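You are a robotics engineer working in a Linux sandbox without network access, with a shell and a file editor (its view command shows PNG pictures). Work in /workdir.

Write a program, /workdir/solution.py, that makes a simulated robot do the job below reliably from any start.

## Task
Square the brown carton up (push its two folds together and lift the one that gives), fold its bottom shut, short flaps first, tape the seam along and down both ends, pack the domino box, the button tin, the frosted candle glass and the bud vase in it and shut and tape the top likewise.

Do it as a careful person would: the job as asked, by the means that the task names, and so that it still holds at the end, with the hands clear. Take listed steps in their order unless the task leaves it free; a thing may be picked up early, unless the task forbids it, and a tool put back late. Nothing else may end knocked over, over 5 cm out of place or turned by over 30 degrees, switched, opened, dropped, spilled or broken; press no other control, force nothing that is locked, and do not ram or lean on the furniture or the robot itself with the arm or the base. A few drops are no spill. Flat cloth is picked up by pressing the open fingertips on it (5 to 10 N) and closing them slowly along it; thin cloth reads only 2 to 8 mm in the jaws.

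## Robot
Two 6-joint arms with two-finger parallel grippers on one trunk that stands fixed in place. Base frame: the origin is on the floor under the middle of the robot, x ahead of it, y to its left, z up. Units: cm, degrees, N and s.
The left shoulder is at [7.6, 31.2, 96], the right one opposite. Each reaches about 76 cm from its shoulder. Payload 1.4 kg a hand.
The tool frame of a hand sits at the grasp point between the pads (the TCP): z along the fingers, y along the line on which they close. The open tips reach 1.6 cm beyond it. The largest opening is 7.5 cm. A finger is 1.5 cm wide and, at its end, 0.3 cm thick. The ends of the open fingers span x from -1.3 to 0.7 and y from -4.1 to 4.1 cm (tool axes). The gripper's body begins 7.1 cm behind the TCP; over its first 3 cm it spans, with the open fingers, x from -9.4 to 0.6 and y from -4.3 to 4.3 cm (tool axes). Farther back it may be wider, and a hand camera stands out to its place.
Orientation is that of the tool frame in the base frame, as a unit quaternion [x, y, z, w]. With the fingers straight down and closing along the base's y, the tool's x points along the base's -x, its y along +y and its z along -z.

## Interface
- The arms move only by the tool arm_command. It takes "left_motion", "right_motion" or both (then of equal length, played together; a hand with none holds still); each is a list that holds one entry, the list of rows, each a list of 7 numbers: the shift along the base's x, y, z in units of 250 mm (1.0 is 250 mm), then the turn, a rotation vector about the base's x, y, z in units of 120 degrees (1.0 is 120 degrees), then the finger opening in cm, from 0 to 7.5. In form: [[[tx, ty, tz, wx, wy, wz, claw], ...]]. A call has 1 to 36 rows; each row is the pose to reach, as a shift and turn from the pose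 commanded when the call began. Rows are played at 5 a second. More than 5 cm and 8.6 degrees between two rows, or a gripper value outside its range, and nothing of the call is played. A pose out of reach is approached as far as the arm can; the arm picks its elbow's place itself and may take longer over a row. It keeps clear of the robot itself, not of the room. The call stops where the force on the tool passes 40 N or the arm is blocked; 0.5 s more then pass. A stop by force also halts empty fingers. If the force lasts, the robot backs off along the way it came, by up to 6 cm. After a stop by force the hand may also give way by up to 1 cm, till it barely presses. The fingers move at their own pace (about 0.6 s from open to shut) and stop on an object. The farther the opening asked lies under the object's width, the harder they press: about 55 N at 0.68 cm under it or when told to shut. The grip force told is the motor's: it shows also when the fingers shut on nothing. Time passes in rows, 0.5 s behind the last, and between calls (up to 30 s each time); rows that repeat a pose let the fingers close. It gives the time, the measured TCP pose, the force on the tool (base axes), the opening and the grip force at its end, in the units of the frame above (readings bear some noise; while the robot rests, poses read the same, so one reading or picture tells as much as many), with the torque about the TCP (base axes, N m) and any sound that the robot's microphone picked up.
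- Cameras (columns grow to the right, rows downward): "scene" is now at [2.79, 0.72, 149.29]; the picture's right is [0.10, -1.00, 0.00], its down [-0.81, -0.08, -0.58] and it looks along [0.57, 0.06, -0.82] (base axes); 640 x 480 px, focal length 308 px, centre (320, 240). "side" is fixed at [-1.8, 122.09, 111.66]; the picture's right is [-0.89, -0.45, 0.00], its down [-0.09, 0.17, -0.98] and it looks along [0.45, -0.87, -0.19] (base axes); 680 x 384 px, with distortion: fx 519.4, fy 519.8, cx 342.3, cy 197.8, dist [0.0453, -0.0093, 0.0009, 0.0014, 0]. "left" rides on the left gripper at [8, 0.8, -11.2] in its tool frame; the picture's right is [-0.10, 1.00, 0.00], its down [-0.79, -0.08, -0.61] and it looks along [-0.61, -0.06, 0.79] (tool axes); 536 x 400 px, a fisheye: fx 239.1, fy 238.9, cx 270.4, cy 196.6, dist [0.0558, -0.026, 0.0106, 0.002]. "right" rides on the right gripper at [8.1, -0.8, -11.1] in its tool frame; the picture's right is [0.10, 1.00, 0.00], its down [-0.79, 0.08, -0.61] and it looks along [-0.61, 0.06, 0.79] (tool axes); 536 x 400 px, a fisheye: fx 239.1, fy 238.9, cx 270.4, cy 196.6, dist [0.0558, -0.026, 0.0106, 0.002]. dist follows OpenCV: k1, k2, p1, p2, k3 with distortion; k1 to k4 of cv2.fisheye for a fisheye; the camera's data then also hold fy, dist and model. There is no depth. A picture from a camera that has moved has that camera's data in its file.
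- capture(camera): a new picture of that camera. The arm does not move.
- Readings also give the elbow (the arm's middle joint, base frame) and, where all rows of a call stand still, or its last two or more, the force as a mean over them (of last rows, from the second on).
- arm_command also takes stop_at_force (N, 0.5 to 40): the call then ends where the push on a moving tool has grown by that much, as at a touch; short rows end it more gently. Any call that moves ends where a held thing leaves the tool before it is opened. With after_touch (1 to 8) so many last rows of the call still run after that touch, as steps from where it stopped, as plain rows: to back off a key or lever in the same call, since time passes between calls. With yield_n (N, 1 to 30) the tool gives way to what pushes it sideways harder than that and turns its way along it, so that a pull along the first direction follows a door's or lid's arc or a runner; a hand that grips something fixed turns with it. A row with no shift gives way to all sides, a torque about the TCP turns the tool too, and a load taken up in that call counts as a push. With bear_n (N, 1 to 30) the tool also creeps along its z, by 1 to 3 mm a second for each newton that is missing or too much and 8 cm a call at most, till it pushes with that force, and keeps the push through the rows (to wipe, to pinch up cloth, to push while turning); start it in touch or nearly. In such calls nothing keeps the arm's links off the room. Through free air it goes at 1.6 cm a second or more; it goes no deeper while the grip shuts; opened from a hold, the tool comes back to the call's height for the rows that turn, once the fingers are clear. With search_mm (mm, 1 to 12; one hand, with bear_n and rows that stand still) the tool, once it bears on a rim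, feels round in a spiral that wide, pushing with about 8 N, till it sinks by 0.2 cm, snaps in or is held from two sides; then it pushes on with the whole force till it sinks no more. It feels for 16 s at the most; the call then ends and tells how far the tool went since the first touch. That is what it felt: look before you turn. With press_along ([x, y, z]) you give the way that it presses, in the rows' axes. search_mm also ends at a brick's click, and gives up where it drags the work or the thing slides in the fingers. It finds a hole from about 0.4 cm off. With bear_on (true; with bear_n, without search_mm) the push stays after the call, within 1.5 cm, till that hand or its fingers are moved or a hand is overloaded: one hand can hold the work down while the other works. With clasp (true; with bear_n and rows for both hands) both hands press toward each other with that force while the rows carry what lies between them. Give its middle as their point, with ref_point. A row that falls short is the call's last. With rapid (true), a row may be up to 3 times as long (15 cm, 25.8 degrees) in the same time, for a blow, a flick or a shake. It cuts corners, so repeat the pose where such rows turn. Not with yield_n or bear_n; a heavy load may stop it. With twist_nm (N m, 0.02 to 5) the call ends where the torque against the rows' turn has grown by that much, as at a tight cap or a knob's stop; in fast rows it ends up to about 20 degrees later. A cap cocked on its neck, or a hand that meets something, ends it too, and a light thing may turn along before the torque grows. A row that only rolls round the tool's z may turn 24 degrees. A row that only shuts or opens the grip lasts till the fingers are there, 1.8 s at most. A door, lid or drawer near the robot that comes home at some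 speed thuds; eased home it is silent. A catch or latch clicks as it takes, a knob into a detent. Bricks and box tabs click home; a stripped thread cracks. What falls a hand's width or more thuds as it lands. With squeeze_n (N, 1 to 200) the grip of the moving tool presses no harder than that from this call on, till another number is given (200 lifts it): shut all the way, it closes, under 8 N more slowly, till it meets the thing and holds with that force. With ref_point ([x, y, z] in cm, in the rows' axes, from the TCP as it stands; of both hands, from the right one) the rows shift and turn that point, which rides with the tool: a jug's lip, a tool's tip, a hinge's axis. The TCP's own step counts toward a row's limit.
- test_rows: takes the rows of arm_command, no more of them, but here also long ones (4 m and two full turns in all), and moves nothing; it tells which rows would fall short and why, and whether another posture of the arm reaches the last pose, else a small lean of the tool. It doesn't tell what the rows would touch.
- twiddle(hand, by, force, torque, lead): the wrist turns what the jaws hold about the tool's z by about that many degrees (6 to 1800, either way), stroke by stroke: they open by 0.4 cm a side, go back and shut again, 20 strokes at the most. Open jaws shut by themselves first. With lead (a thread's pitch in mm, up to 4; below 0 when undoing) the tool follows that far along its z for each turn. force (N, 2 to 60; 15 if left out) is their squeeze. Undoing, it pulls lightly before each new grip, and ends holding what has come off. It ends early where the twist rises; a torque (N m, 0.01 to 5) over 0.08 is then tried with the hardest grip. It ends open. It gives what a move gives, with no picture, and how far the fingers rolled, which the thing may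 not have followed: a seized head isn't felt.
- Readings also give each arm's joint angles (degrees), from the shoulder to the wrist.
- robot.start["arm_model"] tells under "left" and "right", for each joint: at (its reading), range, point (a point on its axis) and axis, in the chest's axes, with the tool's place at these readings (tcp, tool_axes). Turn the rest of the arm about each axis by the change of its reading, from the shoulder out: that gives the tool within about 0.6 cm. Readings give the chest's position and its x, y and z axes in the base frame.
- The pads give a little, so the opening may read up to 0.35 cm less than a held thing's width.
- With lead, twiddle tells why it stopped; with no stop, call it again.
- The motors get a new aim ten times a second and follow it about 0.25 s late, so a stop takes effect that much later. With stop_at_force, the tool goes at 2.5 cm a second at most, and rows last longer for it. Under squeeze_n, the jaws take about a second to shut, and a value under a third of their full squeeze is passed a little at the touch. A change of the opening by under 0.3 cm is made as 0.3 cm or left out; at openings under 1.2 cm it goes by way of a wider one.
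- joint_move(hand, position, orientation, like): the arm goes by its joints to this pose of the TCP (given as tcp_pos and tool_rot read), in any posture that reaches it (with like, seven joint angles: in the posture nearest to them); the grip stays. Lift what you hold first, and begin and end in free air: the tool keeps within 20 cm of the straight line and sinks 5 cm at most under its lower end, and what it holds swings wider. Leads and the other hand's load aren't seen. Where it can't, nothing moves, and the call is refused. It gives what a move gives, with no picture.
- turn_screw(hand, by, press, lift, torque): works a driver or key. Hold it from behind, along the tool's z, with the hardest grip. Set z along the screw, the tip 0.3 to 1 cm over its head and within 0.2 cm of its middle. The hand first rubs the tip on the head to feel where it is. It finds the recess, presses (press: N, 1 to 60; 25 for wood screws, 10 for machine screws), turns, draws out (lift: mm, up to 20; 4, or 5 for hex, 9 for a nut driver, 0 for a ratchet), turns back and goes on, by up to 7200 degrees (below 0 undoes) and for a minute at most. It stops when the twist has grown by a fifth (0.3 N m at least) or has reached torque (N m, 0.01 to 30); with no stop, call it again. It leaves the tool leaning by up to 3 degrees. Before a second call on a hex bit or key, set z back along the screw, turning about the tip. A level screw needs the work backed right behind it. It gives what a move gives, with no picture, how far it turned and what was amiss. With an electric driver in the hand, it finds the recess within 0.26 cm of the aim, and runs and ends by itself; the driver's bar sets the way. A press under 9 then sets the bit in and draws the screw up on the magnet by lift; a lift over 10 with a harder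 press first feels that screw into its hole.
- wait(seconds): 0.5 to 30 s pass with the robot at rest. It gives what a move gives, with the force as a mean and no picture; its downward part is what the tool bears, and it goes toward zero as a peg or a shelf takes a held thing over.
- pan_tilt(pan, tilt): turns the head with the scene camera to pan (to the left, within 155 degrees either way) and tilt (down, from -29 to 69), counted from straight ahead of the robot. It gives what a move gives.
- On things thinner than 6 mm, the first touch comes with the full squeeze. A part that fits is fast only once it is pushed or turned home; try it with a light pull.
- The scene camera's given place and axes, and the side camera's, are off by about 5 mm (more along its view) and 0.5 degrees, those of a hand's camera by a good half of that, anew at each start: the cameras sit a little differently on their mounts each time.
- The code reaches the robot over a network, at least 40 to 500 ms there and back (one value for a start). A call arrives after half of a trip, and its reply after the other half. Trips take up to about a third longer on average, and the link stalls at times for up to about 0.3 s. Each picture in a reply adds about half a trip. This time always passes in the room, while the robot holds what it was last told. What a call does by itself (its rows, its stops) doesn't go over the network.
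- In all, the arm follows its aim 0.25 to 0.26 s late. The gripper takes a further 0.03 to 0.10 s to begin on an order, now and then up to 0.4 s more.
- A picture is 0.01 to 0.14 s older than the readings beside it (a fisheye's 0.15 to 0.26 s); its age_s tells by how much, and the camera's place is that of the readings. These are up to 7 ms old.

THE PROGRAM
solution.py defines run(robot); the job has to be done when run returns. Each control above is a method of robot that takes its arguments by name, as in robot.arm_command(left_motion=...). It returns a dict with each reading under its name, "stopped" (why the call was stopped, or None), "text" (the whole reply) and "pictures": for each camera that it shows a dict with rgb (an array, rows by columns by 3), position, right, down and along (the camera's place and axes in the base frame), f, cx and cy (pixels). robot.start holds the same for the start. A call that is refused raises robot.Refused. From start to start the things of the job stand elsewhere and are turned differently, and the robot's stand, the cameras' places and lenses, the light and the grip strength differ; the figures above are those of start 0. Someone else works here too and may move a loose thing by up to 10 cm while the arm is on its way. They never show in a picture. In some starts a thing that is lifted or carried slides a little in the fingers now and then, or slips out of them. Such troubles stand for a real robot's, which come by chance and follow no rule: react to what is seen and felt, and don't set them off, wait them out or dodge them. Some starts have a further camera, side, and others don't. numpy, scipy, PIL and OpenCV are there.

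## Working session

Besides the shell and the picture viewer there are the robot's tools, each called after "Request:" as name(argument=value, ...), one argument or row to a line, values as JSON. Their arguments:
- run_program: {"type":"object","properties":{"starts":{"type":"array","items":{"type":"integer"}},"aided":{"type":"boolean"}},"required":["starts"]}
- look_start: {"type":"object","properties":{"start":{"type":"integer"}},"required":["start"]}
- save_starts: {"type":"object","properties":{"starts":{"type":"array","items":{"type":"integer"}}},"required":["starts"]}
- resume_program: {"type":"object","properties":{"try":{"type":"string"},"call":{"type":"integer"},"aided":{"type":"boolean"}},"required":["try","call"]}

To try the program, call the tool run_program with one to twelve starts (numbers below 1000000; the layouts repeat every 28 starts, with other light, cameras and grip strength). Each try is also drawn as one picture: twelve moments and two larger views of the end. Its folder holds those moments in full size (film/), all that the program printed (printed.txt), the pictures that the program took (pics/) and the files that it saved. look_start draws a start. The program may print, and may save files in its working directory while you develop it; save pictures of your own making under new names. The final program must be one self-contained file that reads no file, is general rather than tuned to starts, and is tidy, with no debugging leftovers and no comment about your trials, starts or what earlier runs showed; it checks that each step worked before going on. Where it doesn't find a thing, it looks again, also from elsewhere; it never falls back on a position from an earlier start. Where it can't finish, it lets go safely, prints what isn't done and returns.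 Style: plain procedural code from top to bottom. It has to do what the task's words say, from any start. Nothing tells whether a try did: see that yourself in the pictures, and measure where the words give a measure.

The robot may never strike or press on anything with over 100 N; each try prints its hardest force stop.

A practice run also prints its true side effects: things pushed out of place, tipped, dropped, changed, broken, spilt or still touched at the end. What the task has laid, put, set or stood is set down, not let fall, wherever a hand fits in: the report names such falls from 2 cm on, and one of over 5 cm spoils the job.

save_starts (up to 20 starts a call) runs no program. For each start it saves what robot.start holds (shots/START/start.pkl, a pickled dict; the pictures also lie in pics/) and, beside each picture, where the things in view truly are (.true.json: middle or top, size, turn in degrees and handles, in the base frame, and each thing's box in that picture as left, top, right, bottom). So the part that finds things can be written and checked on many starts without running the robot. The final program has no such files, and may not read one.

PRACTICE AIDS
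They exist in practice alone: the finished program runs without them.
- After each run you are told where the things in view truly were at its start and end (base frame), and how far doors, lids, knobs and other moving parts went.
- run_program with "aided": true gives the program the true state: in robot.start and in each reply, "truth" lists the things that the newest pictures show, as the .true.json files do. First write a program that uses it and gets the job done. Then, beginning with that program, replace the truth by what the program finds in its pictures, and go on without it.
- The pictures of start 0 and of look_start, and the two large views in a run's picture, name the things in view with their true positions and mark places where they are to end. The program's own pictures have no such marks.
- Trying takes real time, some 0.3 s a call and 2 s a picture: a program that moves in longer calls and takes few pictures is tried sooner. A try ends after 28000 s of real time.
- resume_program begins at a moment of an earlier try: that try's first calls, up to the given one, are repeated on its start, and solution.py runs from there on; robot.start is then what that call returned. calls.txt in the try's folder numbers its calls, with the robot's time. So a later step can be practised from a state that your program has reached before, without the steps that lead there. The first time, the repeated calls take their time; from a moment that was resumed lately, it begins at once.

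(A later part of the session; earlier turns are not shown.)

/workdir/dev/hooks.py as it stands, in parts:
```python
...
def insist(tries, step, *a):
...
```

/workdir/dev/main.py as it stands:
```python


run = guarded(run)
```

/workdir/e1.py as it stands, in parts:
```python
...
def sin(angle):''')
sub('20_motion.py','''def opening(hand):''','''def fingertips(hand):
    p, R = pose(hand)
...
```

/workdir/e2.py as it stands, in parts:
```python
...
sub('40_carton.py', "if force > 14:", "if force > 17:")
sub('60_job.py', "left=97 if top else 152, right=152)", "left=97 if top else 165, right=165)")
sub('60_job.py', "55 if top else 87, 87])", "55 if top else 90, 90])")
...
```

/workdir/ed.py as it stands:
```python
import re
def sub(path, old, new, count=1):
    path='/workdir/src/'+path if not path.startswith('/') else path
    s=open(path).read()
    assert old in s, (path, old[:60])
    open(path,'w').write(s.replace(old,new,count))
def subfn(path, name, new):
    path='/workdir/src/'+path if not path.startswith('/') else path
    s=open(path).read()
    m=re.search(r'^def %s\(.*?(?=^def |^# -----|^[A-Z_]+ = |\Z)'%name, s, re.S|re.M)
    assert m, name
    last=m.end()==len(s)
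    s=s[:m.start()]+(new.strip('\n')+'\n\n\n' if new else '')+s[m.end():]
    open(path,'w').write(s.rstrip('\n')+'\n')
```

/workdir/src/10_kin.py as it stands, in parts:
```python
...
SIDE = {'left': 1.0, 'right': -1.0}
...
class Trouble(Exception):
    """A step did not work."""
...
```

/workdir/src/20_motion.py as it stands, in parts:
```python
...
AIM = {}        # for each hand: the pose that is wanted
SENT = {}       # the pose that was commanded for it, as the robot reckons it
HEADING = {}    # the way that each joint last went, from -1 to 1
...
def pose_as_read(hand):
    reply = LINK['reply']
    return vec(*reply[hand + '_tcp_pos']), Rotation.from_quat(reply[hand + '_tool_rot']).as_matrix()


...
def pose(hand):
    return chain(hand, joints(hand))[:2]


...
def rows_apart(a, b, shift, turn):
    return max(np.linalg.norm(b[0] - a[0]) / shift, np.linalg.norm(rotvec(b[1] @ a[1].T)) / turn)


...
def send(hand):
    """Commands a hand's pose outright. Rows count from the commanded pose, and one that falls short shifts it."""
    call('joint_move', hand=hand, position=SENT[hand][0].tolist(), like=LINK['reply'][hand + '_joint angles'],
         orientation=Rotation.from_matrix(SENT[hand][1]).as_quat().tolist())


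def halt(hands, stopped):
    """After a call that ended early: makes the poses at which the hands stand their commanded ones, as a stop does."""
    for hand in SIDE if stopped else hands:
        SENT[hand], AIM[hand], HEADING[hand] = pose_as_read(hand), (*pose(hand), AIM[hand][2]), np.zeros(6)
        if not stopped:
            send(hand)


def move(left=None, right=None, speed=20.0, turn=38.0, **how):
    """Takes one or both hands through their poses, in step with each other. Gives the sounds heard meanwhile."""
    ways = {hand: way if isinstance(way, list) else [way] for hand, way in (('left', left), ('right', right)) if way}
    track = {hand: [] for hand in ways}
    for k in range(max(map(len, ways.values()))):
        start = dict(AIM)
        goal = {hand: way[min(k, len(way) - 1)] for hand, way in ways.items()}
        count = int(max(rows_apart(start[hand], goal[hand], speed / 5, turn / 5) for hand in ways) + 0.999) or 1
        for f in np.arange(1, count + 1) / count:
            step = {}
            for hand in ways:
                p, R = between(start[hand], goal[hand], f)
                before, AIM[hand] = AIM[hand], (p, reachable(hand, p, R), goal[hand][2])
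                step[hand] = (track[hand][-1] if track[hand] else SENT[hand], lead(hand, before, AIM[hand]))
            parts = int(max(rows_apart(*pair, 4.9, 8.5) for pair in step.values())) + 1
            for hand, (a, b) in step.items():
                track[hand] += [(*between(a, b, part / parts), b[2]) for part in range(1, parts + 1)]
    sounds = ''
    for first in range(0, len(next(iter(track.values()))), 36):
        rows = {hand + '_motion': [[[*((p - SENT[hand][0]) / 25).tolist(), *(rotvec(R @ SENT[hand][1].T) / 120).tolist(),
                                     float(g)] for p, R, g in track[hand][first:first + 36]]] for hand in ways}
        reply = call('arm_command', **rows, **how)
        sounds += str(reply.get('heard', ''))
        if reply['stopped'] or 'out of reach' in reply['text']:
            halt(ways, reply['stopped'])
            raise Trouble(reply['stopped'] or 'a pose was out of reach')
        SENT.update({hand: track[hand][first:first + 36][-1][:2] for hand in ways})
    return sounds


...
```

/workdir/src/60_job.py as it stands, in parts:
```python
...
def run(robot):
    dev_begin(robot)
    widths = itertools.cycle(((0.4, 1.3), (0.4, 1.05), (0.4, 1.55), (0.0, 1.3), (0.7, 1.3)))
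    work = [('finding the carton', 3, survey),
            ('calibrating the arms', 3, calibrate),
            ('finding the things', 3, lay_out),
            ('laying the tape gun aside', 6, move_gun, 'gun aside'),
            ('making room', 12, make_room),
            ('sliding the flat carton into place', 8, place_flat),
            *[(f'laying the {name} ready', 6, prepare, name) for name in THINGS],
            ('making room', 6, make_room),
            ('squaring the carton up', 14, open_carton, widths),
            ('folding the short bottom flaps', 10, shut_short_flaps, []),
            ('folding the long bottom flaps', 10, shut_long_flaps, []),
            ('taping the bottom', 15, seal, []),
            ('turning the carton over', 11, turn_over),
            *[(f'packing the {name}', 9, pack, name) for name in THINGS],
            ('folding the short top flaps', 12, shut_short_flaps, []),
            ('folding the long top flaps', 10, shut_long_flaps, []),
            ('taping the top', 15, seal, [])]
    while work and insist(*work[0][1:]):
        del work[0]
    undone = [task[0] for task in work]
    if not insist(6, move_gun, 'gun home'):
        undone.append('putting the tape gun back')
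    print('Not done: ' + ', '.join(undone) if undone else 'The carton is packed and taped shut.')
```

```bash
cd /workdir && cat > e_tmp.py <<'EOF'
from ed import *
sub('20_motion.py', '''def halt(hands, stopped):
    """After a call that ended early: makes the poses at which the hands stand their commanded ones, as a stop does."""
    for hand in SIDE if stopped else hands:
        SENT[hand], AIM[hand], HEADING[hand] = pose_as_read(hand), (*pose(hand), AIM[hand][2]), np.zeros(6)
        if not stopped:
            send(hand)
''', '''def halt(hands, stopped):
    """After a call that ended early: makes the poses at which the hands stand their commanded ones, as a stop does.

    A soft arm may count as blocked though it has all but arrived. Then the idle hand just takes up its push again."""
    wanted = dict(AIM)
    for hand in SIDE if stopped else hands:
        SENT[hand], AIM[hand], HEADING[hand] = pose_as_read(hand), (*pose(hand), AIM[hand][2]), np.zeros(6)
        if not stopped:
            send(hand)
    if 'was blocked;' not in str(stopped) or any(rows_apart(AIM[hand], wanted[hand], 4.2, 10) > 1 for hand in hands):
        raise Trouble(stopped or 'a pose was out of reach')
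    for hand in SIDE.keys() - hands:
        move(**{hand: wanted[hand]}, speed=8)
''')
sub('20_motion.py', '''            halt(ways, reply['stopped'])
            raise Trouble(reply['stopped'] or 'a pose was out of reach')
''', '''            halt(list(ways), reply['stopped'])
            break
''')
sub('60_job.py', "('laying the tape gun aside', 6,", "('laying the tape gun aside', 8,")
sub('60_job.py', "insist(6, move_gun, 'gun home')", "insist(8, move_gun, 'gun home')")
EOF
python e_tmp.py && grep -h 'hand sees tape gun' runs/129*/log.txt runs/130*/log.txt | awk '{gsub(/[\[\]]/," "); print $5, $6}' | sort -k2 -n | awk 'NR<12 {print} {a[NR]=$0} END {print NR; for(i=NR-5;i<=NR;i++) print a[i]}'; sed -n '/^def insist/,$p' dev/hooks.py; grep -v '^#' runs/130_start67/log.txt | grep -n 'pack\|Trouble\|tin c\|box c' | cut -c1-200 | head -60
```

```text
2.8 -7.
3.1 -6.9
3.1 -6.4
4.3 -2.5
4.7 -2.5
7.1 -1.3
7.5 -1.3
7.6 -1.3
7.5 -1.2
7.5 -1.2
7.0 -1.1
244
7.8 0.8
6.8 0.9
6.4 1.2
7.3 1.2
7.6 1.4
7.7 1.6
def insist(tries, step, *a):
    STEP['at'] += 1
    if STEP['at'] <= STEP['done']:
        return True
    if STEP['at'] > DEV.get('last', 99):
        raise SystemError('stop')
    def logged(*a):
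        mark('%d %s %s' % (STEP['at'], step.__name__, a[0] if a and isinstance(a[0], str) else ''))
        try:
            return step(*a)
        except Trouble as t:
            _print('%s t=%.0f: %s' % (step.__name__, LINK['reply']['time'], str(t)[:70]))
            print('IN', ' '.join('%s:%d' % (f.name, f.lineno) for f in traceback.extract_tb(t.__traceback__)[1:-2]))
            raise
    ok = _insist(tries, logged, *a)
    if ok:
        STEP['done'] = STEP['at']
    else:
        _print('GAVE UP', step.__name__)
    return ok


def guarded(job):
    def run(robot):
        try:
            job(robot)
        except Exception:
            print(traceback.format_exc())
            _print(traceback.format_exc().split('\n')[-2][-150:])
        finally:
            print('END', DEV['n'], 't=%.0f' % LINK['reply']['time'])
    return run
10:{'flat': array([44.7, -7.9, 74. ]), 'folding': array([42. , -3.5]), 'packing': array([43. , -3.5]), 'bottom': array([46.,  0.]), 'top': array([43.1,  2. ]), 'gun aside': (array([ 44.1, -45.8]), 5),
41:    domino box c=[62.6, 42.7, 75.7] y=-31.0 t=0
50:    button tin c=[66.1, 1.9, 75.9] y=33.0 t=5
297:MARK 17 pack domino box 398 t=713
301:pack hold []
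306:    domino box c=[61.2, 41.2, 75.7] y=12.0 t=0
307:MARK 17 pack domino box 418 t=746
311:pack hold [(np.float64(1.649696247834302), 'left', (0, 24, 1.8, 0, 0))]
315:    domino box c=[58.7, 45.8, 75.7] y=18.0 t=0
316:IN pack:1868 put_in:1625
317:Trouble: stopped in row 5 (left hand): the held thing left the tool; the commanded pose is now the measured one
318:MARK 17 pack domino box 433 t=771
322:pack hold []
327:    domino box c=[52.4, 35.6, 75.7] y=0.0 t=0
328:MARK 17 pack domino box 453 t=801
332:pack hold [(np.float64(1.649696247834302), 'left', (0, 24, 1.8, 0, 0))]
336:    domino box c=[53.0, 45.6, 75.7] y=20.0 t=0
338:    domino box c=[43.7, -6.2, 93.8] y=-91.0 t=11
340:    domino box c=[46.5, -6.2, 81.1] y=-90.0 t=13
342:    domino box c=[47.0, -6.6, 77.0] y=-91.0 t=13
344:    domino box c=[46.8, -6.4, 76.4] y=-94.0 t=3
345:MARK 17 pack domino box 472 t=837
348:MARK 18 pack button tin 473 t=837
352:pack hold [(np.float64(1.5915915356480497), 'left', (0, 20, 2.0, 0, 0))]
356:    button tin c=[60.0, 29.2, 75.7] y=-22.0 t=0
358:    button tin c=[41.8, -6.1, 90.4] y=-89.0 t=17
360:    button tin c=[42.1, -7.2, 80.2] y=-89.0 t=7
362:    button tin c=[42.2, -8.3, 80.1] y=-90.0 t=5
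364:    button tin c=[38.7, -5.5, 79.8] y=-91.0 t=13
366:    button tin c=[38.5, -5.6, 77.4] y=-90.0 t=13
368:    button tin c=[37.3, -5.2, 78.6] y=-91.0 t=14
370:    button tin c=[37.3, -5.5, 77.3] y=-90.0 t=12
372:Trouble: the button tin does not go down to the bottom of the carton
373:MARK 18 pack button tin 503 t=895
377:pack hold [(np.float64(1.5915915356480497), 'left', (0, 20, 2.0, 0, 0))]
381:    button tin c=[59.0, 29.8, 75.7] y=-20.0 t=0
383:    button tin c=[38.7, -6.8, 93.4] y=-90.0 t=16
385:    button tin c=[36.6, -6.5, 80.0] y=-90.0 t=12
387:    button tin c=[36.9, -6.8, 76.9] y=-90.0 t=11
389:    button tin c=[36.7, -6.8, 76.3] y=-90.0 t=3
390:MARK 18 pack button tin 522 t=929
393:MARK 19 pack bud vase 523 t=929
397:pack hold [(2.35, 'right', (-30, 48, 0.4, 0, 0))]
410:MARK 19 pack bud vase 542 t=965
413:MARK 20 pack frosted candle glass 543 t=965
417:pack hold [(2.4, 'right', (50, 45, 0.0, 0, 0))]
430:MARK 20 pack frosted candle glass 562 t=1000
614:The carton is packed and taped shut.
```

```bash
cd /workdir && python build.py dev/main.py && timeout 500 ./py dryjob.py 2 | tail -5
```

```text
2 (15, 0) ok 13s drag se:domi se:butt se:bud  se:fros | tall shak/square_up@1001 1.3
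```

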